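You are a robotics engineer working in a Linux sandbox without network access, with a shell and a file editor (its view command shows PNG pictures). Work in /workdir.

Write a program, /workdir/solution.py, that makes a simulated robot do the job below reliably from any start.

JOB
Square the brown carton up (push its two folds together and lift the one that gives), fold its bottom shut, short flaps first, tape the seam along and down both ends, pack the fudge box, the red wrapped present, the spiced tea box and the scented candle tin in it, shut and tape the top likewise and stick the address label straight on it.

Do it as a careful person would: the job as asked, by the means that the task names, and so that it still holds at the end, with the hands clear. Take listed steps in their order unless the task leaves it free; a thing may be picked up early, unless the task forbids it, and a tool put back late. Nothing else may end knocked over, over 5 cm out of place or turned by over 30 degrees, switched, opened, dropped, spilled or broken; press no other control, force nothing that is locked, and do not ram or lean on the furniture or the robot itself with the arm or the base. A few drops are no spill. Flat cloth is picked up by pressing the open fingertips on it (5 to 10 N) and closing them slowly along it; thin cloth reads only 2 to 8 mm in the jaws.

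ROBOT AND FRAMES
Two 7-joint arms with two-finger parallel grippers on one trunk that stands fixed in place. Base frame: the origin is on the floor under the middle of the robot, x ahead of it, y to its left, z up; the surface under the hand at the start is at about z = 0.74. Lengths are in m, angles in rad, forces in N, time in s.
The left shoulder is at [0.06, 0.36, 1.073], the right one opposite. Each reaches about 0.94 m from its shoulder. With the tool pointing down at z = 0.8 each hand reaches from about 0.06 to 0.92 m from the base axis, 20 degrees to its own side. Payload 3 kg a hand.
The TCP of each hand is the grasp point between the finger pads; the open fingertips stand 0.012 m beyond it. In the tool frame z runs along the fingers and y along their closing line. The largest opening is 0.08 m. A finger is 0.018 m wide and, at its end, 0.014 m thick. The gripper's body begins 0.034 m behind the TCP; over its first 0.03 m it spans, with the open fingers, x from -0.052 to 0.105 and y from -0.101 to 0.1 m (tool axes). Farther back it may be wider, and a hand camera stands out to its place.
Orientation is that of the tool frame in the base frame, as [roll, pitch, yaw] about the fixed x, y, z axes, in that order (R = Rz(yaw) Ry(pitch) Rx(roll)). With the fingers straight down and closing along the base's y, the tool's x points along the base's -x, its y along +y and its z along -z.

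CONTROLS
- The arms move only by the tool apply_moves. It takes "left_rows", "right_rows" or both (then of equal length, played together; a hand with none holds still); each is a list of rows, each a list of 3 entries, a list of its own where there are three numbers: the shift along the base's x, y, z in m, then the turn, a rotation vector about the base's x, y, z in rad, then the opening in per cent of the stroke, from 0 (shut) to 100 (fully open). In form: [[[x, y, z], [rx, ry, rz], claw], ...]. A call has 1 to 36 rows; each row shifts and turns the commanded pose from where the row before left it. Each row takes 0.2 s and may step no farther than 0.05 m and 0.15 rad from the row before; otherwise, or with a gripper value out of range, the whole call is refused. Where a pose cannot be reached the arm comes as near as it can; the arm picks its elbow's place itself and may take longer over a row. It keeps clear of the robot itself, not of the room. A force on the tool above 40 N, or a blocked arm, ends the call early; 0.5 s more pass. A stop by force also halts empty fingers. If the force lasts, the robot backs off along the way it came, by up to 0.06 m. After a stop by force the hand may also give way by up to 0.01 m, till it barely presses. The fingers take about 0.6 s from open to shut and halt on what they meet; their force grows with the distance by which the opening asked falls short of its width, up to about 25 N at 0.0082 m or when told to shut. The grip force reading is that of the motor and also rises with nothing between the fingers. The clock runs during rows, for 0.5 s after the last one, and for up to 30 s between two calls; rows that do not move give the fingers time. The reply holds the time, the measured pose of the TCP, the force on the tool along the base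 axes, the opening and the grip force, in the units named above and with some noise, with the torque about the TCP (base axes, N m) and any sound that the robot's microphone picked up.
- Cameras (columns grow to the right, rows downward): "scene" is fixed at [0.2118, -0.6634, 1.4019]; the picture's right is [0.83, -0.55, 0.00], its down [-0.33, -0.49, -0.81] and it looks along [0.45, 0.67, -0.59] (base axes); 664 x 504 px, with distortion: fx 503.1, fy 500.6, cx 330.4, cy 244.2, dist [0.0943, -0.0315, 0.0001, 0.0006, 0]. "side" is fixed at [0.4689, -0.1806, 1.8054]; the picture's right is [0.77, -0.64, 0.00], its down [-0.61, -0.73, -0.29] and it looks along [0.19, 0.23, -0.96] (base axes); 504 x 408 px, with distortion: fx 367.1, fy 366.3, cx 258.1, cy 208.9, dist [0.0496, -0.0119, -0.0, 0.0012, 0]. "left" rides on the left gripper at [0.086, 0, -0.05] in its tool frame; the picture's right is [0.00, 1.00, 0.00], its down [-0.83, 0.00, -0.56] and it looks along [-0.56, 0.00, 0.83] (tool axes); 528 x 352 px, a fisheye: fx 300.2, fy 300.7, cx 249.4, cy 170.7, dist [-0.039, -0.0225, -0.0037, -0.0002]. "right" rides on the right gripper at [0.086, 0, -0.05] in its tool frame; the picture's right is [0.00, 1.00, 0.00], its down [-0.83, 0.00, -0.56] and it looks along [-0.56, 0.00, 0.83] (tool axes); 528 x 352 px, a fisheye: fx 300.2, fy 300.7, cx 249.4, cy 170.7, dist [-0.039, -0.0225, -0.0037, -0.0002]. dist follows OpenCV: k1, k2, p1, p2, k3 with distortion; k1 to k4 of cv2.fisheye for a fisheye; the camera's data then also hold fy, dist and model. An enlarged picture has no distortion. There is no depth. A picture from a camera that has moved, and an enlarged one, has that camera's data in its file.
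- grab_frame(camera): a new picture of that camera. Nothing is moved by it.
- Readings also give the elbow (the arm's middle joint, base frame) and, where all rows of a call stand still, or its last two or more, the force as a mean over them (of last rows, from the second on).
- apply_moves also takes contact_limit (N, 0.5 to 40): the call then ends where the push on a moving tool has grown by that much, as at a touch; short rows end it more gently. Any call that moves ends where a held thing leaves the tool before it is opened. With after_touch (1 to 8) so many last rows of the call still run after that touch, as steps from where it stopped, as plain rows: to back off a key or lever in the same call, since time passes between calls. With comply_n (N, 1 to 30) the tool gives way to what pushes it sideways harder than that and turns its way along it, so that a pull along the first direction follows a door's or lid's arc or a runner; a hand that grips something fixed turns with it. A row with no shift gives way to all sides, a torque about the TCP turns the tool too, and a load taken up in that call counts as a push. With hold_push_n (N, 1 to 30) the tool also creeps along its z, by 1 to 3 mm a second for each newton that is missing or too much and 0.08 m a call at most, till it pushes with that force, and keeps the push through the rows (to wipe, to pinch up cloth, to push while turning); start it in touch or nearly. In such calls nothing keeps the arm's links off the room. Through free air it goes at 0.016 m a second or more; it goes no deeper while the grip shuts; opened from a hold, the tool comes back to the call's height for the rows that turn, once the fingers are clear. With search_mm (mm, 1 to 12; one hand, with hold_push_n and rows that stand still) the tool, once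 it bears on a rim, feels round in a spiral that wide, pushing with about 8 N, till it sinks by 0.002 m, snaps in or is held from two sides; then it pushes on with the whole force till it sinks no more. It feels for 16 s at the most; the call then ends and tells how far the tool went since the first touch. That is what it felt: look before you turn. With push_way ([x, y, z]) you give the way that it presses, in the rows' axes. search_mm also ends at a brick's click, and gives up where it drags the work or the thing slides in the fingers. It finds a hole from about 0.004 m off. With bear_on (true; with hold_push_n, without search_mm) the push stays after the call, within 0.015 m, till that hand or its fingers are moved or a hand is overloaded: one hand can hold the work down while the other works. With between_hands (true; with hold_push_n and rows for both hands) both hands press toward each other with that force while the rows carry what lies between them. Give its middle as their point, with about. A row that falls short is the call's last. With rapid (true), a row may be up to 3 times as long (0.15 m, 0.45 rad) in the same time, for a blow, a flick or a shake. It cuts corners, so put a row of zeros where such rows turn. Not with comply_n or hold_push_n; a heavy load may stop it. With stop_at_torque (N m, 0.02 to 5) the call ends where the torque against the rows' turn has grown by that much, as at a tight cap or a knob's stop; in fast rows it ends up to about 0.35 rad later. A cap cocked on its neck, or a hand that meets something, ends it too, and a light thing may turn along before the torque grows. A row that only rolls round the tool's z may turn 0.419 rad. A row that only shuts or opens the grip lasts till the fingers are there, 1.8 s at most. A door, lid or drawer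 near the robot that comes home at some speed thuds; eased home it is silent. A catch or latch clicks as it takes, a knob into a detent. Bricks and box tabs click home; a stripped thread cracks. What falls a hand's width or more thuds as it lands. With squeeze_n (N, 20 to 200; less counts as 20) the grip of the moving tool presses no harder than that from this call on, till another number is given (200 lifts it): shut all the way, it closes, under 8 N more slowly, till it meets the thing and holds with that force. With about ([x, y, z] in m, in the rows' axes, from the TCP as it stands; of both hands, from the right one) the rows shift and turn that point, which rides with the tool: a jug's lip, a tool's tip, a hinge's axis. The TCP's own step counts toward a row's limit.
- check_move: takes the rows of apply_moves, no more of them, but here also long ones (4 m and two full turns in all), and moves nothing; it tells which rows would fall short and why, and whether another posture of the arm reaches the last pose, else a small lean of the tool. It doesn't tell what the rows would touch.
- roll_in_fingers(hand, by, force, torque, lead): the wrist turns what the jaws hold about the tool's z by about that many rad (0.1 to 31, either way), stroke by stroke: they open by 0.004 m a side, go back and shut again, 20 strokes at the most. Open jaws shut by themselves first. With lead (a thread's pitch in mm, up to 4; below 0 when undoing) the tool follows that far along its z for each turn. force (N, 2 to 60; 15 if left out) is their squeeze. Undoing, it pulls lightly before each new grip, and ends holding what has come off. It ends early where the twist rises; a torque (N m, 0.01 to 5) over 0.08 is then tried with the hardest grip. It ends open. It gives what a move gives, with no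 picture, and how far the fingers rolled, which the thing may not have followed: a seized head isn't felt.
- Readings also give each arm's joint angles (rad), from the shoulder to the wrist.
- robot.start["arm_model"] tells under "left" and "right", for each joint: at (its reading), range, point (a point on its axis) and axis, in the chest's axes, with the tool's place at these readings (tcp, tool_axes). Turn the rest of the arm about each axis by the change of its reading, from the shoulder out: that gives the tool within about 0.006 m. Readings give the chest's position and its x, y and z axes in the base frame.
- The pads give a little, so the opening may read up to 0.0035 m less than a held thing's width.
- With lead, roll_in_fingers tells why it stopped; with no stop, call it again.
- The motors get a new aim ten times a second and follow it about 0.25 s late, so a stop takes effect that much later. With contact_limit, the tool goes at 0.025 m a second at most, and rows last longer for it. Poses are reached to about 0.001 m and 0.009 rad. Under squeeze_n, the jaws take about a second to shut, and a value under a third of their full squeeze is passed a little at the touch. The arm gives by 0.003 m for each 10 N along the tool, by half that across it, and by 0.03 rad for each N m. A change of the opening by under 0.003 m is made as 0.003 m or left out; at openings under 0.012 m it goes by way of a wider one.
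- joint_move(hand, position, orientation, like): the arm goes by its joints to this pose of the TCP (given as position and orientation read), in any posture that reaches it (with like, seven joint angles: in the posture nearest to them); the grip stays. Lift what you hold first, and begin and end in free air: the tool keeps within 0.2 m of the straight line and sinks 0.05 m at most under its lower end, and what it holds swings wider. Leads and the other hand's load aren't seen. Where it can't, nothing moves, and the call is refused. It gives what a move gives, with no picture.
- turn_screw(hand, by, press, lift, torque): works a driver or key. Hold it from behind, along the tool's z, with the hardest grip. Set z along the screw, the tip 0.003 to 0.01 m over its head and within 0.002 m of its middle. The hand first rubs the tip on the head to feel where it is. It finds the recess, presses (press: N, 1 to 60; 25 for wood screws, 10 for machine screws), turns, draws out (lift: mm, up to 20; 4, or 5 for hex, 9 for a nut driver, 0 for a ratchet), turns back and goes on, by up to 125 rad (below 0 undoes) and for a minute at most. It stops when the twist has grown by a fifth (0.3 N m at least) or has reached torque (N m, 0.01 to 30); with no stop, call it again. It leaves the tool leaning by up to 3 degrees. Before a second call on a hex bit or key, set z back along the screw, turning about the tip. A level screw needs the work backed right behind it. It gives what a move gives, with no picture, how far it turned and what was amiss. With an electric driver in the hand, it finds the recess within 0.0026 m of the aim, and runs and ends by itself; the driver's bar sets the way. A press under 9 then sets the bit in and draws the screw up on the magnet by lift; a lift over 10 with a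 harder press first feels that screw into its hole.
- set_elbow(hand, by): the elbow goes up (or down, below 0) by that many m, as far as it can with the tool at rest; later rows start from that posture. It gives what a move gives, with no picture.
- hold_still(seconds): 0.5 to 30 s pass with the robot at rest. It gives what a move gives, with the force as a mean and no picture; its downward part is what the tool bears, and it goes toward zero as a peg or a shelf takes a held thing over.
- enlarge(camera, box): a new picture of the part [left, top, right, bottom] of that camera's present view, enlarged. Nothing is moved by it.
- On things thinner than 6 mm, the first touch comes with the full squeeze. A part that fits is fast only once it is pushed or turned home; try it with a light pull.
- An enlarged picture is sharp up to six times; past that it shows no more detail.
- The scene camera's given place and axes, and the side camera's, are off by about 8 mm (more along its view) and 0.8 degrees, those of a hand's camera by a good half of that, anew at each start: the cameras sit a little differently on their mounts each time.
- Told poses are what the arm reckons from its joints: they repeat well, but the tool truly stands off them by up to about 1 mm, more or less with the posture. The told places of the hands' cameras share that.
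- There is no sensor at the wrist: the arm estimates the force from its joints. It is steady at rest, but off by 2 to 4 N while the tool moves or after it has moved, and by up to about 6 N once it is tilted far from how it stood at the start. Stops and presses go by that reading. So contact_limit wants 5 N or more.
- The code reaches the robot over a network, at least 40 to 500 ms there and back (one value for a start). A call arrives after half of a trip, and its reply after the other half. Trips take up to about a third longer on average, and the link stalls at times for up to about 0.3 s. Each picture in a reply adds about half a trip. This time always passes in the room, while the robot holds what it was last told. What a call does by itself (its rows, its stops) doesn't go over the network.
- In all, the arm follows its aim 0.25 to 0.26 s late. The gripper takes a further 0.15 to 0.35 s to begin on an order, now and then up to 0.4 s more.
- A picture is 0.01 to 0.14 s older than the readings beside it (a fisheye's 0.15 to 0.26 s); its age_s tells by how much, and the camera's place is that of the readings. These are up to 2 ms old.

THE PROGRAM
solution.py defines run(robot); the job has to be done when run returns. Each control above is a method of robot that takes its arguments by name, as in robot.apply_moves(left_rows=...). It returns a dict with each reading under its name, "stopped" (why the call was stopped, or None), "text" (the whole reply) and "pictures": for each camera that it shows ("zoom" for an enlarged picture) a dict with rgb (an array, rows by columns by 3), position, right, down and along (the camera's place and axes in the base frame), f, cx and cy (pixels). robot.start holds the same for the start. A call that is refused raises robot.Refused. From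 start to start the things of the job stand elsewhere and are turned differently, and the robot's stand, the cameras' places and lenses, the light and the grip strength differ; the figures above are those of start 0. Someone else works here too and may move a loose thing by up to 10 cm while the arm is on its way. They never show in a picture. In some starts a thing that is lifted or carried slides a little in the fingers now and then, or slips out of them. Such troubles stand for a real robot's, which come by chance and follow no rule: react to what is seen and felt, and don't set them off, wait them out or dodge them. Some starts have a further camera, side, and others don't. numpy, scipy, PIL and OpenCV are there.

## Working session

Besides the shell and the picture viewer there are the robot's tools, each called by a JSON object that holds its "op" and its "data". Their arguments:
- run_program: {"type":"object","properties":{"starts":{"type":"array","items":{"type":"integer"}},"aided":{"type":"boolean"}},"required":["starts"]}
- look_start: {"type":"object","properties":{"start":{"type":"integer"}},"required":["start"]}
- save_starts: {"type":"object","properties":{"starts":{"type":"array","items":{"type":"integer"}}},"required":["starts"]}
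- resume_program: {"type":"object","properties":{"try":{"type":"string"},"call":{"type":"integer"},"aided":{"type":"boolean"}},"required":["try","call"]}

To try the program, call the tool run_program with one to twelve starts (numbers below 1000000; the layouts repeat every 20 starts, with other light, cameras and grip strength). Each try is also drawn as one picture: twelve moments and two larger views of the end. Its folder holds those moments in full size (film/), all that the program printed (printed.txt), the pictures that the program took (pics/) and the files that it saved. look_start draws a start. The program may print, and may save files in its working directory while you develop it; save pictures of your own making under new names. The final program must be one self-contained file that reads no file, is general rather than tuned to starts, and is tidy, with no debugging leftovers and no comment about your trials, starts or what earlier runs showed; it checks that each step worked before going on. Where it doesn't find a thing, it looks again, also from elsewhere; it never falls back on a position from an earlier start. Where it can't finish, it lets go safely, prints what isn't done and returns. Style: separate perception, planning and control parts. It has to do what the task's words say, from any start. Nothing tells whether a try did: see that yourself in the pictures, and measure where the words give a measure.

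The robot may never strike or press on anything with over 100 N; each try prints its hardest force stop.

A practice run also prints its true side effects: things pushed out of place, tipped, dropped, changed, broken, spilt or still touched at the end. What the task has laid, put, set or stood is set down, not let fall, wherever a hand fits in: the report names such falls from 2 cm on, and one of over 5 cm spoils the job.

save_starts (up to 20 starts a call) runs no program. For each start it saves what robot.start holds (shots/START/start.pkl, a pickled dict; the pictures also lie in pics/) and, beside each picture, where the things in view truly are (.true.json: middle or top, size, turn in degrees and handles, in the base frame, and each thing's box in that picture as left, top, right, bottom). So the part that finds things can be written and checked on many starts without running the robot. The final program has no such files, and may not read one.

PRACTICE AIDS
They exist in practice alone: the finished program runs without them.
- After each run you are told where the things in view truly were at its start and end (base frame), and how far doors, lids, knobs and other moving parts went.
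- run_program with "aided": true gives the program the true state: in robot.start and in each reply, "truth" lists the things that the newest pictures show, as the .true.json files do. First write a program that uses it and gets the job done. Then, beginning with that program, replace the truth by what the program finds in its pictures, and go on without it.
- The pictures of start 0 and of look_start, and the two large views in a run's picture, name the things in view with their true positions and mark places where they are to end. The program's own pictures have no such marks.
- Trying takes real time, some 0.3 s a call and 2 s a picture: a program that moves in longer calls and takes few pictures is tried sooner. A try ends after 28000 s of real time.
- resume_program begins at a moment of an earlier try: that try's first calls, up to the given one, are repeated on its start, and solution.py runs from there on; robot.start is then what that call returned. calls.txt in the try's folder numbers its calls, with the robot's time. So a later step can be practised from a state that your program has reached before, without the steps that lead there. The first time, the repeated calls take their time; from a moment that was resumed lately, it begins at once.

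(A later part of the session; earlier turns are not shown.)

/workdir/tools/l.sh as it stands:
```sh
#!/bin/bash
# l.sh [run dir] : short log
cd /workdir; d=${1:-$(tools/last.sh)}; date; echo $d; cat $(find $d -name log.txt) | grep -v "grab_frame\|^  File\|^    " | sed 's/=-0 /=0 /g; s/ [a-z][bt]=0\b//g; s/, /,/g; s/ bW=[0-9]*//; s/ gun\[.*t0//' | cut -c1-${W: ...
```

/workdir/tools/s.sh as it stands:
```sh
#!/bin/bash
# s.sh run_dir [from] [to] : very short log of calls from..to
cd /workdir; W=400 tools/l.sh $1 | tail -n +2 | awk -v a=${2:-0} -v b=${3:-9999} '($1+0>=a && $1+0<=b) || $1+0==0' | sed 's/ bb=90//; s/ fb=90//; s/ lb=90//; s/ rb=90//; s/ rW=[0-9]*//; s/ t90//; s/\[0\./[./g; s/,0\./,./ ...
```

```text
truly, parts that move: brown carton front bottom flap turns from 90 (shut) to 0 (open) degrees: 0 at the start, 0 to 0 on the way, 0 at the end; brown carton left bottom flap turns from 90 (shut) to 0 (open) degrees: 0 at the start, 0 to 0 on the way, 0 at the end; brown carton left wall turns from 90 (shut) to 0 (open) degrees: 2 at the start, 2 to 2.1 on the way, 2 at the end; brown carton back wall turns from 90 (shut) to 0 (open) degrees: 178 at the start, 178 to 178 on the way, 178 at the end; brown carton back bottom flap turns from 90 (shut) to 0 (open) degrees: 0 at the start, 0 to 0 on the way, 0 at the end; brown carton right bottom flap turns from 90 (shut) to 0 (open) degrees: -0 at the start, -0 to -0 on the way, -0 at the end; brown carton right wall turns from 90 (shut) to 0 (open) degrees: 2 at the start, 2 to 2 on the way, 2 at the end; brown carton left top flap turns from 90 (shut) to 0 (open) degrees: 0 at the start, 0 to 0.3 on the way, 0.3 at the end
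Trouble('a pose was out of reach')

start 30: the program ran to its end; ended at 659 s after 299 calls; force stops 0; side effects: none; picture: runs/069_start30/film.png
truly, at the start (base frame, m): brown carton middle [0.649, -0.072, 0.742], turned -71.0 degrees; fudge box middle [0.621, 0.202, 0.761], turned -4.0 degrees; brown carton inside top [0.607, -0.087, 0.818], turned -71.0 degrees; red wrapped present middle [0.526, 0.299, 0.763], turned -2.0 degrees; spiced tea box middle [0.625, 0.294, 0.765], turned 1.0 degrees; scented candle tin middle [0.523, 0.205, 0.764], turned -92.0 degrees; address label middle [0.767, 0.231, 0.815], turned -88.0 degrees; brown carton back bottom flap middle [0.614, -0.243, 0.751], turned to 0.0 degrees (shut 90.0, open 0.0); brown carton back wall middle [0.698, -0.214, 0.751], turned to 178.0 degrees (shut 90.0, open 0.0); brown carton right bottom flap middle [0.629, -0.275, 0.744], turned to -0.0 degrees (shut 90.0, open 0.0); plywood mat middle [0.574, 0.25, 0.743], turned -92.0 degrees; brown carton front bottom flap middle [0.565, -0.101, 0.742], turned to 0.0 degrees (shut 90.0, open 0.0); brown carton back top flap middle [0.782, -0.185, 0.751], turned to 0.0 degrees (shut 90.0, open 0.0); brown carton left bottom flap middle [0.557, -0.067, 0.748], turned to 0.0 degrees (shut 90.0, open 0.0); red tape gun middle [0.65, -0.413, 0.769], turned 6.0 degrees; brown carton right top flap middle [0.79, -0.22, 0.744], turned to -0.0 degrees (shut 90.0, open 0.0)
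truly, at the end (base frame, m): brown carton middle [0.596, -0.007, 0.792], turned -12.0 degrees; fudge box middle [0.646, -0.101, 0.762], turned -104.0 degrees; brown carton inside top [0.58, -0.082, 0.748], turned -12.0 degrees; red wrapped present middle [0.517, -0.07, 0.764], turned -100.0 degrees; spiced tea box middle [0.577, -0.106, 0.762], turned -102.0 degrees; scented candle tin middle [0.59, -0.04, 0.762], turned 165.0 degrees; address label middle [0.589, -0.047, 0.845], turned -102.0 degrees; brown carton back top flap middle [0.577, -0.121, 0.843], turned to 90.2 degrees (shut 90.0, open 0.0); brown carton front top flap middle [0.588, -0.044, 0.843], turned to 90.3 degrees (shut 90.0, open 0.0); brown carton left top flap middle [0.511, -0.065, 0.839], turned to 90.0 degrees (shut 90.0, open 0.0); brown carton right top flap middle [0.654, -0.099, 0.839], turned to 90.0 degrees (shut 90.0, open 0.0); brown carton back wall middle [0.569, -0.158, 0.792], turned to 92.3 degrees (shut 90.0, open 0.0); brown carton left wall middle [0.473, -0.058, 0.792], turned to 87.7 degrees (shut 90.0, open 0.0); brown carton right wall middle [0.692, -0.106, 0.792], turned to 87.7 degrees (shut 90.0, open 0.0); brown carton left bottom flap middle [0.511, -0.065, 0.745], turned to 89.7 degrees (shut 90.0, open 0.0); brown carton back bottom flap middle [0.577, -0.121, 0.742], turned to 90.0 degrees (shut 90.0, open 0.0)
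truly, parts that move: brown carton back bottom flap turns from 90 (shut) to 0 (open) degrees: 0 at the start, -62.1 to 90.3 on the way, 90 at the end; brown carton back wall turns from 90 (shut) to 0 (open) degrees: 178 at the start, 45.4 to 178 on the way, 92.3 at the end; brown carton right bottom flap turns from 90 (shut) to 0 (open) degrees: -0 at the start, -0 to 122.5 on the way, 89.7 at the end; brown carton front bottom flap turns from 90 (shut) to 0 (open) degrees: 0 at the start, -78.8 to 90.3 on the way, 90 at the end; brown carton back top flap turns from 90 (shut) to 0 (open) degrees: 0 at the start, -61.6 to 90.3 on the way, 90.2 at the end; brown carton left bottom flap turns from 90 (shut) to 0 (open) degrees: 0 at the start, 0 to 122.8 on the way, 89.7 at the end; brown carton right top flap turns from 90 (shut) to 0 (open) degrees: -0 at the start, -62.5 to 125.9 on the way, 90 at the end; brown carton left wall turns from 90 (shut) to 0 (open) degrees: 2 at the start, 2 to 134.6 on the way, 87.7 at the end

start 32: the program ran to its end; ended at 41 s after 26 calls; force stops 1, the hardest at 160 N; side effects: tape gun is still touched; picture: runs/069_start32/film.png
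truly, at the start (base frame, m): brown carton middle [0.66, -0.053, 0.742], turned -82.0 degrees; fudge box middle [0.635, 0.21, 0.761], turned 5.0 degrees; brown carton inside top [0.616, -0.059, 0.818], turned -82.0 degrees; red wrapped present middle [0.527, 0.292, 0.763], turned 7.0 degrees; spiced tea box middle [0.626, 0.301, 0.765], turned 10.0 degrees; scented candle tin middle [0.537, 0.198, 0.764], turned -83.0 degrees; address label middle [0.774, 0.197, 0.815], turned -74.0 degrees; brown carton back bottom flap middle [0.592, -0.213, 0.751], turned to 0.0 degrees (shut 90.0, open 0.0); brown carton right bottom flap middle [0.601, -0.247, 0.744], turned to -0.0 degrees (shut 90.0, open 0.0); brown carton back wall middle [0.68, -0.201, 0.751], turned to 178.0 degrees (shut 90.0, open 0.0); plywood mat middle [0.582, 0.25, 0.743], turned -83.0 degrees; brown carton right wall middle [0.685, -0.236, 0.744], turned to 2.0 degrees (shut 90.0, open 0.0); brown carton front bottom flap middle [0.572, -0.064, 0.742], turned to 0.0 degrees (shut 90.0, open 0.0); brown carton left bottom flap middle [0.571, -0.029, 0.748], turned to 0.0 degrees (shut 90.0, open 0.0); brown carton left wall middle [0.656, -0.018, 0.748], turned to 2.0 degrees (shut 90.0, open 0.0); brown carton back top flap middle [0.768, -0.189, 0.751], turned to 0.0 degrees (shut 90.0, open 0.0)
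truly, at the end (base frame, m): fudge box middle [0.635, 0.21, 0.761], turned 5.0 degrees; brown carton inside top [0.531, -0.03, 0.818], turned -90.0 degrees; red wrapped present middle [0.527, 0.292, 0.763], turned 7.0 degrees; spiced tea box middle [0.626, 0.301, 0.765], turned 10.0 degrees; scented candle tin middle [0.537, 0.198, 0.764], turned -83.0 degrees; address label middle [0.774, 0.197, 0.815], turned -74.0 degrees; red tape gun middle [0.66, -0.405, 0.797], turned 13.0 degrees; brown carton left top flap middle [0.66, 0.004, 0.748], turned to 0.0 degrees (shut 90.0, open 0.0); brown carton left wall middle [0.576, 0.004, 0.748], turned to 2.0 degrees (shut 90.0, open 0.0); brown carton front top flap middle [0.664, -0.031, 0.742], turned to 0.0 degrees (shut 90.0, open 0.0); brown carton right top flap middle [0.659, -0.216, 0.744], turned to -0.0 degrees (shut 90.0, open 0.0); brown carton back top flap middle [0.663, -0.181, 0.751], turned to 0.0 degrees (shut 90.0, open 0.0); brown carton left bottom flap middle [0.491, 0.005, 0.748], turned to 0.0 degrees (shut 90.0, open 0.0); brown carton right wall middle [0.574, -0.216, 0.744], turned to 2.0 degrees (shut 90.0, open 0.0); brown carton front bottom flap middle [0.486, -0.03, 0.742], turned to 0.0 degrees (shut 90.0, open 0.0); plywood mat middle [0.582, 0.25, 0.743], turned -83.0 degrees
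truly, parts that move: brown carton back bottom flap turns from 90 (shut) to 0 (open) degrees: 0 at the start, 0 to 0 on the way, 0 at the end; brown carton right bottom flap turns from 90 (shut) to 0 (open) degrees: -0 at the start, -0 to -0 on the way, -0 at the end; brown carton back wall turns from 90 (shut) to 0 (open) degrees: 178 at the start, 178 to 178 on the way, 178 at the end; brown carton right wall turns from 90 (shut) to 0 (open) degrees: 2 at the start, 2 to 2 on the way, 2 at the end; brown carton front bottom flap turns from 90 (shut) to 0 (open) degrees: 0 at the start, 0 to 0 on the way, 0 at the end; brown carton left bottom flap turns from 90 (shut) to 0 (open) degrees: 0 at the start, 0 to 0 on the way, 0 at the end; brown carton left wall turns from 90 (shut) to 0 (open) degrees: 2 at the start, 2 to 2 on the way, 2 at the end; brown carton back top flap turns from 90 (shut) to 0 (open) degrees: 0 at the start, 0 to 0 on the way, 0 at the end
Trouble('a move was stopped: stopped in row 12 (right hand): the force on the tool passed its limit at 160 N (the readings are from after the stop); t

start 33: the program ran to its end; ended at 347 s after 166 calls; force stops 0; side effects: none; picture: runs/069_start33/film.png
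truly, at the start (base frame, m): brown carton middle [0.658, -0.059, 0.742], turned -64.0 degrees; fudge box middle [0.627, 0.199, 0.761], turned -2.0 degrees; brown carton inside top [0.618, -0.079, 0.818], turned -64.0 degrees; red wrapped present middle [0.529, 0.293, 0.763], turned 0.0 degrees; spiced tea box middle [0.629, 0.291, 0.765], turned 3.0 degrees; scented candle tin middle [0.529, 0.199, 0.764], turned -90.0 degrees; address label middle [0.742, 0.214, 0.815], turned -82.0 degrees; plywood mat middle [0.579, 0.245, 0.743], turned -90.0 degrees; brown carton front bottom flap middle [0.578, -0.098, 0.742], turned to 0.0 degrees (shut 90.0, open 0.0); brown carton left bottom flap middle [0.566, -0.065, 0.748], turned to 0.0 degrees (shut 90.0, open 0.0); brown carton back bottom flap middle [0.644, -0.233, 0.751], turned to 0.0 degrees (shut 90.0, open 0.0); brown carton right bottom flap middle [0.663, -0.263, 0.744], turned to -0.0 degrees (shut 90.0, open 0.0); brown carton left wall middle [0.642, -0.028, 0.748], turned to 2.0 degrees (shut 90.0, open 0.0); brown carton back wall middle [0.724, -0.194, 0.751], turned to 178.0 degrees (shut 90.0, open 0.0); sponge middle [0.28, 0.588, 0.876]; brown carton right wall middle [0.739, -0.225, 0.744], turned to 2.0 degrees (shut 90.0, open 0.0)
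truly, at the end (base frame, m): brown carton middle [0.593, -0.014, 0.792], turned -11.0 degrees; fudge box middle [0.643, -0.103, 0.762], turned -102.0 degrees; brown carton inside top [0.578, -0.089, 0.748], turned -11.0 degrees; red wrapped present middle [0.529, 0.293, 0.763], turned 0.0 degrees; spiced tea box middle [0.629, 0.291, 0.765], turned 3.0 degrees; scented candle tin middle [0.529, 0.199, 0.764], turned -90.0 degrees; address label middle [0.742, 0.214, 0.815], turned -82.0 degrees; plywood mat middle [0.579, 0.245, 0.743], turned -90.0 degrees; label feeder middle [0.768, 0.217, 0.777], turned -82.0 degrees; brown carton front top flap middle [0.6, 0.02, 0.861], turned to -62.7 degrees (shut 90.0, open 0.0); brown carton back top flap middle [0.562, -0.198, 0.861], turned to -61.8 degrees (shut 90.0, open 0.0); red tape gun middle [0.648, -0.412, 0.769], turned 8.0 degrees; brown carton front bottom flap middle [0.585, -0.051, 0.742], turned to 90.2 degrees (shut 90.0, open 0.0); brown carton left wall middle [0.471, -0.068, 0.792], turned to 87.7 degrees (shut 90.0, open 0.0); brown carton left top flap middle [0.437, -0.062, 0.856], turned to -64.0 degrees (shut 90.0, open 0.0); brown carton left bottom flap middle [0.509, -0.074, 0.746], turned to 89.9 degrees (shut 90.0, open 0.0)
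truly, parts that move: brown carton front bottom flap turns from 90 (shut) to 0 (open) degrees: 0 at the start, -79.5 to 90.3 on the way, 90.2 at the end; brown carton left bottom flap turns from 90 (shut) to 0 (open) degrees: 0 at the start, 0 to 122 on the way, 89.9 at the end; brown carton back bottom flap turns from 90 (shut) to 0 (open) degrees: 0 at the start, -62.6 to 90.3 on the way, 90.2 at the end; brown carton right bottom flap turns from 90 (shut) to 0 (open) degrees: -0 at the start, -0 to 126.1 on the way, 89.9 at the end; brown carton left wall turns from 90 (shut) to 0 (open) degrees: 2 at the start, 2 to 133.9 on the way, 87.7 at the end; brown carton back wall turns from 90 (shut) to 0 (open) degrees: 178 at the start, 46.1 to 178 on the way, 92.3 at the end; brown carton right wall turns from 90 (shut) to 0 (open) degrees: 2 at the start, 2 to 133.9 on the way, 87.7 at the end; brown carton left top flap turns from 90 (shut) to 0 (open) degrees: 0 at the start, -64 to 0 on the way, -64 at the end
Trouble('a move was stopped: stopped in row 3 (left hand): the held thing left the tool; the commanded pose is now the measured one')

start 34: the program ran to its end; ended at 59 s after 34 calls; force stops 0; side effects: none; picture: runs/069_start34/film.png
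truly, at the start (base frame, m): brown carton middle [0.623, -0.09, 0.742], turned -118.0 degrees; fudge box middle [0.642, 0.207, 0.761], turned 5.0 degrees; brown carton inside top [0.583, -0.069, 0.818], turned -118.0 degrees; red wrapped present middle [0.533, 0.288, 0.763], turned 7.0 degrees; spiced tea box middle [0.632, 0.298, 0.765], turned 10.0 degrees; scented candle tin middle [0.544, 0.195, 0.764], turned -83.0 degrees; address label middle [0.753, 0.185, 0.815], turned -80.0 degrees; brown carton back wall middle [0.552, -0.222, 0.751], turned to 178.0 degrees (shut 90.0, open 0.0); brown carton back top flap middle [0.631, -0.264, 0.751], turned to 0.0 degrees (shut 90.0, open 0.0); brown carton right wall middle [0.536, -0.254, 0.744], turned to 2.0 degrees (shut 90.0, open 0.0); brown carton right top flap middle [0.611, -0.293, 0.744], turned to -0.0 degrees (shut 90.0, open 0.0); brown carton back bottom flap middle [0.474, -0.181, 0.751], turned to 0.0 degrees (shut 90.0, open 0.0); brown carton right bottom flap middle [0.461, -0.214, 0.744], turned to -0.0 degrees (shut 90.0, open 0.0); brown carton front top flap middle [0.701, -0.131, 0.742], turned to 0.0 degrees (shut 90.0, open 0.0); brown carton left wall middle [0.639, -0.059, 0.748], turned to 2.0 degrees (shut 90.0, open 0.0); red tape gun middle [0.626, -0.414, 0.769], turned 7.0 degrees
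truly, at the end (base frame, m): fudge box middle [0.642, 0.207, 0.761], turned 5.0 degrees; brown carton inside top [0.53, -0.03, 0.818], turned -90.0 degrees; red wrapped present middle [0.533, 0.288, 0.763], turned 7.0 degrees; spiced tea box middle [0.632, 0.298, 0.765], turned 10.0 degrees; scented candle tin middle [0.544, 0.195, 0.764], turned -83.0 degrees; address label middle [0.753, 0.185, 0.815], turned -80.0 degrees; brown carton left top flap middle [0.66, 0.005, 0.748], turned to 0.4 degrees (shut 90.0, open 0.0); brown carton front top flap middle [0.664, -0.03, 0.742], turned to -0.0 degrees (shut 90.0, open 0.0); brown carton left wall middle [0.575, 0.005, 0.748], turned to 2.0 degrees (shut 90.0, open 0.0); brown carton right bottom flap middle [0.49, -0.215, 0.744], turned to -0.1 degrees (shut 90.0, open 0.0); brown carton right wall middle [0.575, -0.215, 0.744], turned to 2.0 degrees (shut 90.0, open 0.0); brown carton back bottom flap middle [0.486, -0.18, 0.751], turned to 0.2 degrees (shut 90.0, open 0.0); brown carton back wall middle [0.575, -0.18, 0.751], turned to 178.0 degrees (shut 90.0, open 0.0); brown carton left bottom flap middle [0.49, 0.005, 0.748], turned to 0.0 degrees (shut 90.0, open 0.0); brown carton right top flap middle [0.66, -0.215, 0.744], turned to -0.0 degrees (shut 90.0, open 0.0); brown carton back top flap middle [0.664, -0.18, 0.751], turned to 0.0 degrees (shut 90.0, open 0.0)
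truly, parts that move: brown carton back wall turns from 90 (shut) to 0 (open) degrees: 178 at the start, 178 to 178 on the way, 178 at the end; brown carton back top flap turns from 90 (shut) to 0 (open) degrees: 0 at the start, 0 to 0 on the way, 0 at the end; brown carton right wall turns from 90 (shut) to 0 (open) degrees: 2 at the start, 2 to 2 on the way, 2 at the end; brown carton right top flap turns from 90 (shut) to 0 (open) degrees: -0 at the start, -0 to -0 on the way, -0 at the end; brown carton back bottom flap turns from 90 (shut) to 0 (open) degrees: 0 at the start, 0 to 0.2 on the way, 0.2 at the end; brown carton right bottom flap turns from 90 (shut) to 0 (open) degrees: -0 at the start, -0.1 to -0 on the way, -0.1 at the end; brown carton front top flap turns from 90 (shut) to 0 (open) degrees: 0 at the start, 0 to 0 on the way, -0 at the end; brown carton left wall turns from 90 (shut) to 0 (open) degrees: 2 at the start, 2 to 2 on the way, 2 at the end
Trouble('a pose was out of reach')

start 35: the program ran to its end; ended at 213 s after 96 calls; force stops 0; side effects: parcel front bottom is still touched; tape gun is still touched; picture: runs/069_start35/film.png
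truly, at the start (base frame, m): brown carton middle [0.668, -0.062, 0.742], turned -78.0 degrees; fudge box middle [0.628, 0.2, 0.761], turned -5.0 degrees; brown carton inside top [0.625, -0.072, 0.818], turned -78.0 degrees; red wrapped present middle [0.535, 0.3, 0.763], turned -3.0 degrees; spiced tea box middle [0.635, 0.292, 0.765], turned 0.0 degrees; scented candle tin middle [0.53, 0.206, 0.764], turned -93.0 degrees; address label middle [0.748, 0.225, 0.815], turned -92.0 degrees; plywood mat middle [0.582, 0.249, 0.743], turned -93.0 degrees; brown carton back bottom flap middle [0.613, -0.227, 0.751], turned to 0.0 degrees (shut 90.0, open 0.0); brown carton back wall middle [0.7, -0.209, 0.751], turned to 178.0 degrees (shut 90.0, open 0.0); brown carton right bottom flap middle [0.624, -0.261, 0.744], turned to -0.0 degrees (shut 90.0, open 0.0); brown carton front bottom flap middle [0.581, -0.081, 0.742], turned to 0.0 degrees (shut 90.0, open 0.0); brown carton right wall middle [0.707, -0.243, 0.744], turned to 2.0 degrees (shut 90.0, open 0.0); brown carton left bottom flap middle [0.578, -0.046, 0.748], turned to 0.0 degrees (shut 90.0, open 0.0); label feeder middle [0.774, 0.224, 0.777], turned -92.0 degrees; brown carton left wall middle [0.661, -0.028, 0.748], turned to 2.0 degrees (shut 90.0, open 0.0)
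truly, at the end (base frame, m): brown carton middle [0.605, -0.018, 0.866], turned 176.0 degrees; fudge box middle [0.628, 0.2, 0.761], turned -5.0 degrees; brown carton inside top [0.599, -0.095, 0.911], turned 176.0 degrees; red wrapped present middle [0.535, 0.3, 0.763], turned -3.0 degrees; spiced tea box middle [0.635, 0.292, 0.765], turned 0.0 degrees; scented candle tin middle [0.53, 0.206, 0.764], turned -93.0 degrees; address label middle [0.748, 0.225, 0.815], turned -92.0 degrees; brown carton left bottom flap middle [0.67, -0.098, 0.913], turned to 90.0 degrees (shut 90.0, open 0.0); brown carton front bottom flap middle [0.602, -0.056, 0.917], turned to 90.3 degrees (shut 90.0, open 0.0); red tape gun middle [0.357, -0.077, 1.014], turned -5.0 degrees; brown carton left wall middle [0.708, -0.102, 0.866], turned to 88.0 degrees (shut 90.0, open 0.0); brown carton back bottom flap middle [0.592, -0.133, 0.917], turned to 90.3 degrees (shut 90.0, open 0.0); brown carton back wall middle [0.589, -0.171, 0.866], turned to 92.0 degrees (shut 90.0, open 0.0); brown carton right bottom flap middle [0.523, -0.091, 0.913], turned to 90.0 degrees (shut 90.0, open 0.0); brown carton left top flap middle [0.708, -0.102, 0.782], turned to 0.0 degrees (shut 90.0, open 0.0); brown carton front top flap middle [0.605, -0.018, 0.778], turned to 0.5 degrees (shut 90.0, open 0.0)
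truly, parts that move: brown carton back bottom flap turns from 90 (shut) to 0 (open) degrees: 0 at the start, -61.4 to 90.3 on the way, 90.3 at the end; brown carton back wall turns from 90 (shut) to 0 (open) degrees: 178 at the start, 45.6 to 178 on the way, 92 at the end; brown carton right bottom flap turns from 90 (shut) to 0 (open) degrees: -0 at the start, -0 to 123.2 on the way, 90 at the end; brown carton front bottom flap turns from 90 (shut) to 0 (open) degrees: 0 at the start, -78.7 to 90.3 on the way, 90.3 at the end; brown carton right wall turns from 90 (shut) to 0 (open) degrees: 2 at the start, 2 to 134.4 on the way, 88 at the end; brown carton left bottom flap turns from 90 (shut) to 0 (open) degrees: 0 at the start, 0 to 122.8 on the way, 90 at the end; brown carton left wall turns from 90 (shut) to 0 (open) degrees: 2 at the start, 2 to 134.4 on the way, 88 at the end; brown carton left top flap turns from 90 (shut) to 0 (open) degrees: 0 at the start, 0 to 0 on the way, 0 at the end
Trouble('a pose was out of reach')

start 36: the program ran to its end; ended at 632 s after 296 calls; force stops 0; side effects: none; picture: runs/069_start36/film.png
truly, at the start (base frame, m): brown carton middle [0.62, -0.083, 0.742], turned -79.0 degrees; fudge box middle [0.645, 0.207, 0.761], turned -8.0 degrees; brown carton inside top [0.576, -0.092, 0.818], turned -79.0 degrees; red wrapped present middle [0.557, 0.31, 0.763], turned -6.0 degrees; spiced tea box middle [0.656, 0.298, 0.765], turned -3.0 degrees; scented candle tin middle [0.547, 0.217, 0.764], turned -96.0 degrees; address label middle [0.773, 0.224, 0.815], turned -79.0 degrees; brown carton left bottom flap middle [0.53, -0.065, 0.748], turned to 0.0 degrees (shut 90.0, open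 0.0); brown carton front bottom flap middle [0.533, -0.1, 0.742], turned to 0.0 degrees (shut 90.0, open 0.0); brown carton left wall middle [0.613, -0.049, 0.748], turned to 2.0 degrees (shut 90.0, open 0.0); brown carton back bottom flap middle [0.561, -0.247, 0.751], turned to 0.0 degrees (shut 90.0, open 0.0); brown carton back wall middle [0.649, -0.23, 0.751], turned to 178.0 degrees (shut 90.0, open 0.0); brown carton right bottom flap middle [0.572, -0.281, 0.744], turned to -0.0 degrees (shut 90.0, open 0.0); brown carton left top flap middle [0.697, -0.033, 0.748], turned to 0.0 degrees (shut 90.0, open 0.0); brown carton front top flap middle [0.707, -0.066, 0.742], turned to 0.0 degrees (shut 90.0, open 0.0); brown carton back top flap middle [0.736, -0.214, 0.751], turned to 0.0 degrees (shut 90.0, open 0.0)
truly, at the end (base frame, m): brown carton middle [0.596, -0.009, 0.792], turned -11.0 degrees; fudge box middle [0.642, -0.102, 0.762], turned -103.0 degrees; brown carton inside top [0.58, -0.085, 0.748], turned -11.0 degrees; red wrapped present middle [0.515, -0.075, 0.764], turned -99.0 degrees; spiced tea box middle [0.575, -0.11, 0.762], turned -102.0 degrees; scented candle tin middle [0.589, -0.045, 0.762], turned 163.0 degrees; address label middle [0.588, -0.05, 0.845], turned -102.0 degrees; brown carton back top flap middle [0.575, -0.123, 0.843], turned to 90.2 degrees (shut 90.0, open 0.0); brown carton front top flap middle [0.588, -0.047, 0.843], turned to 90.3 degrees (shut 90.0, open 0.0); brown carton left top flap middle [0.509, -0.07, 0.839], turned to 90.0 degrees (shut 90.0, open 0.0); brown carton right top flap middle [0.654, -0.1, 0.839], turned to 90.0 degrees (shut 90.0, open 0.0); brown carton back wall middle [0.567,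 -0.16, 0.792], turned to 91.0 degrees (shut 90.0, open 0.0); brown carton left wall middle [0.472, -0.063, 0.792], turned to 89.0 degrees (shut 90.0, open 0.0); brown carton right wall middle [0.691, -0.107, 0.792], turned to 89.0 degrees (shut 90.0, open 0.0); brown carton left bottom flap middle [0.509, -0.07, 0.745], turned to 89.7 degrees (shut 90.0, open 0.0); brown carton back bottom flap middle [0.575, -0.123, 0.742], turned to 90.0 degrees (shut 90.0, open 0.0)
truly, parts that move: brown carton left bottom flap turns from 90 (shut) to 0 (open) degrees: 0 at the start, 0 to 125.5 on the way, 89.7 at the end; brown carton front bottom flap turns from 90 (shut) to 0 (open) degrees: 0 at the start, -79.4 to 90.3 on the way, 90 at the end; brown carton left wall turns from 90 (shut) to 0 (open) degrees: 2 at the start, 2 to 134.2 on the way, 89 at the end; brown carton back bottom flap turns from 90 (shut) to 0 (open) degrees: 0 at the start, -62.2 to 90.3 on the way, 90 at the end; brown carton back wall turns from 90 (shut) to 0 (open) degrees: 178 at the start, 45.8 to 178 on the way, 91 at the end; brown carton right bottom flap turns from 90 (shut) to 0 (open) degrees: -0 at the start, -0 to 122.6 on the way, 89.7 at the end; brown carton left top flap turns from 90 (shut) to 0 (open) degrees: 0 at the start, -63.3 to 122.8 on the way, 90 at the end; brown carton front top flap turns from 90 (shut) to 0 (open) degrees: 0 at the start, -79.3 to 90.3 on the way, 90.3 at the end

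start 37: the program ran to its end; ended at 123 s after 61 calls; force stops 1, the hardest at 60 N; side effects: parcel front bottom is still touched; parcel left bottom is still touched; picture: runs/069_start37/film.png
truly, at the start (base frame, m): brown carton middle [0.635, -0.058, 0.742], turned -113.0 degrees; fudge box middle [0.627, 0.199, 0.761], turned -2.0 degrees; brown carton inside top [0.594, -0.041, 0.818], turned -113.0 degrees; red wrapped present middle [0.529, 0.293, 0.763], turned 0.0 degrees; spiced tea box middle [0.629, 0.291, 0.765], turned 3.0 degrees; scented candle tin middle [0.529, 0.199, 0.764], turned -90.0 degrees; address label middle [0.754, 0.205, 0.815], turned -86.0 degrees; plywood mat middle [0.579, 0.245, 0.743], turned -90.0 degrees; brown carton back wall middle [0.576, -0.196, 0.751], turned to 178.0 degrees (shut 90.0, open 0.0); brown carton back bottom flap middle [0.495, -0.161, 0.751], turned to 0.0 degrees (shut 90.0, open 0.0); brown carton front bottom flap middle [0.553, -0.023, 0.742], turned to 0.0 degrees (shut 90.0, open 0.0); brown carton right bottom flap middle [0.484, -0.195, 0.744], turned to -0.0 degrees (shut 90.0, open 0.0); brown carton left wall middle [0.648, -0.026, 0.748], turned to 2.0 degrees (shut 90.0, open 0.0); brown carton left bottom flap middle [0.57, 0.007, 0.748], turned to 0.0 degrees (shut 90.0, open 0.0); brown carton back top flap middle [0.658, -0.231, 0.751], turned to 0.0 degrees (shut 90.0, open 0.0); brown carton front top flap middle [0.717, -0.093, 0.742], turned to 0.0 degrees (shut 90.0, open 0.0)
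truly, at the end (base frame, m): brown carton middle [0.585, -0.007, 0.866], turned -115.0 degrees; fudge box middle [0.627, 0.199, 0.761], turned -2.0 degrees; brown carton inside top [0.655, -0.04, 0.911], turned -115.0 degrees; red wrapped present middle [0.529, 0.293, 0.763], turned 0.0 degrees; spiced tea box middle [0.629, 0.291, 0.765], turned 3.0 degrees; scented candle tin middle [0.529, 0.199, 0.764], turned -90.0 degrees; address label middle [0.754, 0.205, 0.815], turned -86.0 degrees; brown carton back bottom flap middle [0.691, -0.155, 0.935], turned to -61.9 degrees (shut 90.0, open 0.0); brown carton front bottom flap middle [0.551, 0.009, 0.916], turned to -91.3 degrees (shut 90.0, open 0.0); brown carton back wall middle [0.66, -0.141, 0.866], turned to 126.2 degrees (shut 90.0, open 0.0); brown carton right bottom flap middle [0.576, -0.173, 0.951], turned to 3.5 degrees (shut 90.0, open 0.0); brown carton left bottom flap middle [0.671, 0.026, 0.951], turned to 1.2 degrees (shut 90.0, open 0.0); brown carton right wall middle [0.574, -0.175, 0.866], turned to 53.8 degrees (shut 90.0, open 0.0); brown carton left wall middle [0.672, 0.026, 0.866], turned to 53.8 degrees (shut 90.0, open 0.0); brown carton front top flap middle [0.587, -0.008, 0.778], turned to 2.2 degrees (shut 90.0, open 0.0); brown carton back top flap middle [0.661, -0.141, 0.778], turned to -1.2 degrees (shut 90.0, open 0.0)
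truly, parts that move: brown carton back wall turns from 90 (shut) to 0 (open) degrees: 178 at the start, 46.8 to 178 on the way, 126.2 at the end; brown carton back bottom flap turns from 90 (shut) to 0 (open) degrees: 0 at the start, -62.2 to 0 on the way, -61.9 at the end; brown carton front bottom flap turns from 90 (shut) to 0 (open) degrees: 0 at the start, -91.3 to 0.1 on the way, -91.3 at the end; brown carton right bottom flap turns from 90 (shut) to 0 (open) degrees: -0 at the start, -0 to 3.5 on the way, 3.5 at the end; brown carton left wall turns from 90 (shut) to 0 (open) degrees: 2 at the start, 2 to 133.2 on the way, 53.8 at the end; brown carton left bottom flap turns from 90 (shut) to 0 (open) degrees: 0 at the start, 0 to 1.2 on the way, 1.2 at the end; brown carton back top flap turns from 90 (shut) to 0 (open) degrees: 0 at the start, -1.2 to 0.4 on the way, -1.2 at the end; brown carton front top flap turns from 90 (shut) to 0 (open) degrees: 0 at the start, 0 to 2.3 on the way, 2.2 at the end
Trouble('a move was stopped: stopped in row 14 (right hand): the force on the tool passed its limit at 60 N (the readings are from after the stop); th
```

```bash
cd /workdir; cat > tools/D.py <<'E'
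import pickle, glob, json, numpy as np, cv2
def load(d):
    o=[]; f=open('/workdir/runs/'+d+'/data.pkl','rb')
    while True:
        try: o.append(pickle.load(f))
        except EOFError: break
    fs=sorted(p for p in glob.glob('/workdir/runs/'+d+'/pics/*.png') if not p.split('/')[-1].startswith('000_'))
    for r,p in zip([r for r in o if r['call'] in('grab_frame','enlarge')],fs): r['file']=p
    return o
def picture(path):
    p=json.load(open(path[:-4]+'.json')); p['rgb']=cv2.imread(path)[:,:,::-1].copy(); return p
E
for s in 29 32 34; do echo == $s; W=215 tools/s.sh runs/069_start$s 16 35 | grep -v grab | sed 's/ o[0-9.]*//g; s/ q[-0-9.]* g[0-9]*//; s/ [bflr][bt]=[-0-9]*//g' | tail -n +2| cut -c1-190; done
```

```text
== 29
===== 0 lay the cartonut
16 t21 look:525 L[-1,0,0] R[0,1,-1] | C[.624,-.055,.742] y-90 t0 lW=2
19 t26 lay_out:538 L[0,0,1] R[1,0,-1] | lW=2
20 t28 lay_out:539 L[-1,-2,0] R[0,0,0] | lW=2
21 t29 lay_out:540 L[-4,1,6] R[-5,-1,12] | lW=2
22 t31 lay_out:543 L[2,-3,5] R[5,-3,9] | lW=2
23 t34 look:525 L[0,-2,1] R[1,0,0] | lW=2
===== 1 square the carton up
26 t38 square_up:549 L[0,-1,2] R[1,1,1] | lW=2
27 t39 square_up:549 L[0,-2,2] R[2,1,0] | lW=2
28 t41 square_up:550 L[-3,2,10] R[1,0,0] | lW=2
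29 t42 square_up:551 L[-6,4,19] R[0,0,2] | lW=2
30 t44 square_up:553 L[-4,13,22] R[1,-8,1] | lW=2
31 t45 square_up:553 L[2,5,5] R[1,-7,2] | lW=2
32 t46 square_up:553 L[0,0,0] R[0,-3,3] | lW=2
33 t53 square_up:553 L[-1,0,-1] R[0,1,-1] | lW=2
34 t61 square_up:555 L[0,-1,-4] R[0,0,0] | lW=2
35 t64 square_up:558 L[0,0,-3] R[-1,1,1] | lW=2
===== 2 carry
===== 3 shut and tape the bottom
EXC Trouble('a pose wasutf reach') [('play',833),('close_bottom',677),('find_carton',565),('look',525),('travel',484),('move',435)]
== 32
===== 0 lay the cartonut
16 t23 look:525 L[1,0,-1] R[1,-1,1] | C[.66,-.053,.742] y-82 t0 lW=2
19 t28 lay_out:538 L[0,0,-1] R[2,-1,-1] | lW=2
20 t29 lay_out:539 L[-1,0,0] R[0,0,1] | lW=2
21 t30 lay_out:540 L[0,2,5] R[-3,0,11] | lW=2
22 t33 lay_out:543 L[3,0,5] R[5,-1,12] | lW=2
23 t36 look:525 L[0,-1,0] R[2,2,0] | lW=2
===== 1 square the carton up
26 t41 square_up:549 L[-2,-2,-1] R[1,-1,6] | lW=2 gun[.66,-.405,.797] y13 t39 !! stopped in row 12 (right hand): the forcen the tool passed its limit at 160 N (the readings are from after th
EXC Trouble('a move was stopped: stopped in row 12 (right hand): the forcen the tool passed its limit at 160 N (the readings are from after the stop); the commanded pose is now the measuredn
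== 34
===== 0 lay the cartonut
16 t23 look:525 L[0,0,0] R[2,1,1] | C[.623,-.09,.742] y-118 t0 lW=2
19 t27 lay_out:538 L[0,-1,-1] R[2,1,0] | lW=2
20 t28 lay_out:539 L[0,0,1] R[2,0,1] | lW=2
21 t30 lay_out:540 L[-2,2,6] R[-2,-1,13] | lW=2
22 t33 lay_out:543 L[1,-3,6] R[2,-2,14] | lW=2
23 t36 look:525 L[0,0,1] R[1,1,1] | lW=2
===== 1 square the carton up
26 t40 square_up:549 L[1,0,1] R[3,0,1] | lW=2
27 t41 square_up:549 L[1,0,0] R[3,0,0] | lW=2
28 t42 square_up:550 L[-3,3,12] R[1,0,1] | lW=2
29 t44 square_up:551 L[-5,5,19] R[3,1,2] | lW=2
30 t45 square_up:553 L[7,15,19] R[-10,-19,5] | lW=2
31 t46 square_up:553 L[3,4,7] R[-3,-6,3] | lW=2
32 t48 square_up:553 L[0,1,0] R[2,1,0] | lW=2
33 t54 square_up:553 L[0,1,-1] R[3,1,0] | lW=2
34 t59 square_up:555 L[1,2,-2] R[2,1,1] | lW=2 left handutf reach,approached as far as the arm can: row 19 (row 19: the arm is stretched; short by 0.001 m and 0.052 rad)
EXC Trouble('a pose wasutf reach') [('play',833),('square_up',555),('move_both',457),('move',435)]
```

```bash
cd /workdir && cat > /tmp/an.py <<'E'
import sys; sys.path.insert(0,'tools'); from D import *
from scipy.spatial.transform import Rotation as Ro
np.set_printoptions(precision=1,suppress=True)
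N=['fudge box','red wrapped present','spiced tea box','scented candle tin','red tape gun','address label','plywood mat','label feeder']
for d in sys.argv[1:]:
    D=load(d); print('==',d); last={}; held={}
    for r in D:
        for n in N:
            t=r['fresh'].get(n)
            if not t: continue
            c=np.array(t['centre']); h='right' if 'gun' in n else 'left'
            R=Ro.from_euler('xyz',r[h+'_orientation']).as_matrix(); loc=(c-r[h+'_position'])@R*1000
            inhand=np.linalg.norm(loc)<90 and r[h+'_grip_force']>8 and 'label' not in n and 'mat' not in n
            if inhand:
                if n in held and np.linalg.norm(loc-held[n])>2.5 and 'tape:' not in r['who'][0] and 'hold_top' not in r['who'][0]: print('  slide',n,r['n'],r['who'][0],held[n],'->',loc)
                if 'tape:' not in r['who'][0] and 'hold_top' not in r['who'][0]: held[n]=loc
            else:
                if n in last and n not in held and np.linalg.norm(c-last[n])>0.004 and not('label' in n and 'label' in r['who'][0]): print('  moved',n,r['n'],r['who'][0],last[n]*1000,'->',c*1000,t['yaw'],t['tilt'])
                held.pop(n,None)
            last[n]=c
E
python3 /tmp/an.py 069_start{26,28,29,30,32,33,34,35,36,37}; W=200 tools/s.sh runs/069_start33 160 170 | tail -7| sed 's/| C.*[bflr][btW]=[-0-9]* /| /'; tools/s.sh runs/069_start37 24 61 | grep -v grab | sed 's/ L\[.*| / /' | cut -c1-120 | sed -n '3~2p'
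```

```text
== 069_start26
  slide red tape gun 113 put_gun_back:635 [-37.8  17.1  13. ] -> [-41.8  16.8  13.7]
  moved fudge box 206 fold_short_flaps:596 [ 644. -104.  762.] -> [ 642. -110.  762.] -104.0 0
  moved red wrapped present 220 fold_long_flaps:616 [512. -81. 764.] -> [513. -76. 764.] -103.0 0
  moved spiced tea box 220 fold_long_flaps:616 [ 576. -112.  763.] -> [ 577. -108.  763.] -103.0 0
  slide red tape gun 263 put_gun_back:635 [-38.4  17.5  14. ] -> [-41.3  16.9  13.8]
== 069_start28
  slide red tape gun 114 put_gun_back:635 [-39.   17.1  13.1] -> [-41.4  17.7  13.6]
  moved fudge box 210 fold_short_flaps:596 [ 643. -107.  762.] -> [ 643. -113.  762.] -107.0 0
  moved scented candle tin 210 fold_short_flaps:596 [587. -50. 762.] -> [590. -54. 762.] 166.0 0
  moved fudge box 220 fold_long_flaps:613 [ 645. -112.  762.] -> [ 647. -108.  762.] -104.0 0
  slide red tape gun 266 put_gun_back:635 [-39.7  16.8  13.4] -> [-42.8  17.3  13.6]
== 069_start29
  moved red tape gun 37 square_up:560 [ 649. -420.  769.] -> [ 648. -426.  769.] 9.0 0
== 069_start30
  moved red wrapped present 208 fold_short_flaps:596 [516. -81. 764.] -> [515. -72. 764.] -102.0 0
  moved spiced tea box 208 fold_short_flaps:596 [ 576. -114.  763.] -> [ 573. -110.  763.] -104.0 0
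  moved scented candle tin 208 fold_short_flaps:596 [587. -49. 762.] -> [589. -45. 762.] 163.0 0
  slide red tape gun 264 put_gun_back:635 [-38.8  17.6  12.5] -> [-41.2  16.9  13.4]
== 069_start32
  moved red tape gun 26 square_up:549 [ 655. -403.  769.] -> [ 660. -405.  797.] 13.0 39
== 069_start33
  slide red tape gun 113 put_gun_back:635 [-39.9  17.7  14.9] -> [-43.5  17.6  15.8]
== 069_start34
  moved red tape gun 26 square_up:549 [ 626. -414.  769.] -> [ 634. -417.  769.] 5.0 0
== 069_start35
== 069_start36
  slide red tape gun 113 put_gun_back:635 [-38.7  17.2  13.7] -> [-42.6  17.1  14.4]
  moved fudge box 206 fold_short_flaps:596 [ 641. -105.  762.] -> [ 640. -109.  762.] -105.0 0
  slide red tape gun 261 put_gun_back:635 [-39.7  17.2  13. ] -> [-44.9  17.   13.5]
== 069_start37
===== 7 pack the red wrapped present
160 t339 look:525 L[0,1,1] o80 R[-4,0,2] o80 q-0.38 g0 | red w[.529,.293,.763] y0 t0
162 t342 pack:708 L[0,1,-2] o72 R[-3,0,2] o80 q-0.13 g0 | red w[.529,.293,.763] y0 t0
164 t344 pack:711 L[0,1,0] o72 R[-3,0,2] o80 q-0.06 g0 | red w[.529,.293,.763] y0 t0
165 t346 pack:712 L[-1,1,0] o45.6 R[-3,0,2] o80 q-0.05 g0 | red w[.529,.293,.763] y0 t0
166 t347 pack:715 L[0,1,-1] o35.6 R[-3,0,2] o80 q-0.10 g0 | red w[.529,.293,.763] y0 t0 !! stopped in row 3 (left hand): the held thing left the tool
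EXC Trouble('a move was stopped: stopped in row 3 (left hand): the held thing left the tool; the commanded pose is now the measured one') [('play',833),('<lambda>',764),('pack',715),('shift',460),('mo
24 t31 look:525 C[.572,-.03,.742] y-90 t0 lW=2
===== 1 square the carton up
29 t35 square_up:549 C[.572,-.03,.742] y-90 t0 lW=2
31 t38 square_up:551 C[.572,-.03,.742] y-90 t0 lW=2
33 t40 square_up:553 C[.572,-.028,.743] y-90 t0 lW=2
35 t48 square_up:553 C[.571,-.06,.819] y-90 t23 lW=81
37 t58 square_up:558 C[.484,-.09,.866] y-131 lW=133
39 t74 square_up:560 C[.506,-.07,.866] y-117 lW=98
===== 2 carry
42 t80 look:525 C[.506,-.07,.866] y-117 lW=98
46 t88 bring_to_work_place:574 C[.506,-.07,.866] y-117 lW=98
48 t92 bring_to_work_place:576 C[.506,-.07,.866] y-116 lW=95
50 t99 bring_to_work_place:578 C[.618,-.014,.866] y166 lW=87
51 t102 look:525 C[.618,-.014,.866] y166 lW=87
55 t107 spread:587 C[.618,-.014,.866] y166 lW=87
57 t115 look:525 C[.618,-.014,.866] y167 bb=-62 fb=-63 lW=86
61 t122 fold_short_flaps:596 C[.585,-.007,.866] y-115 bb=-62 bt=-1 fb=-91 ft=2 lW=54 lb=1 rb=4 !! stopped in row 14 (rig
```

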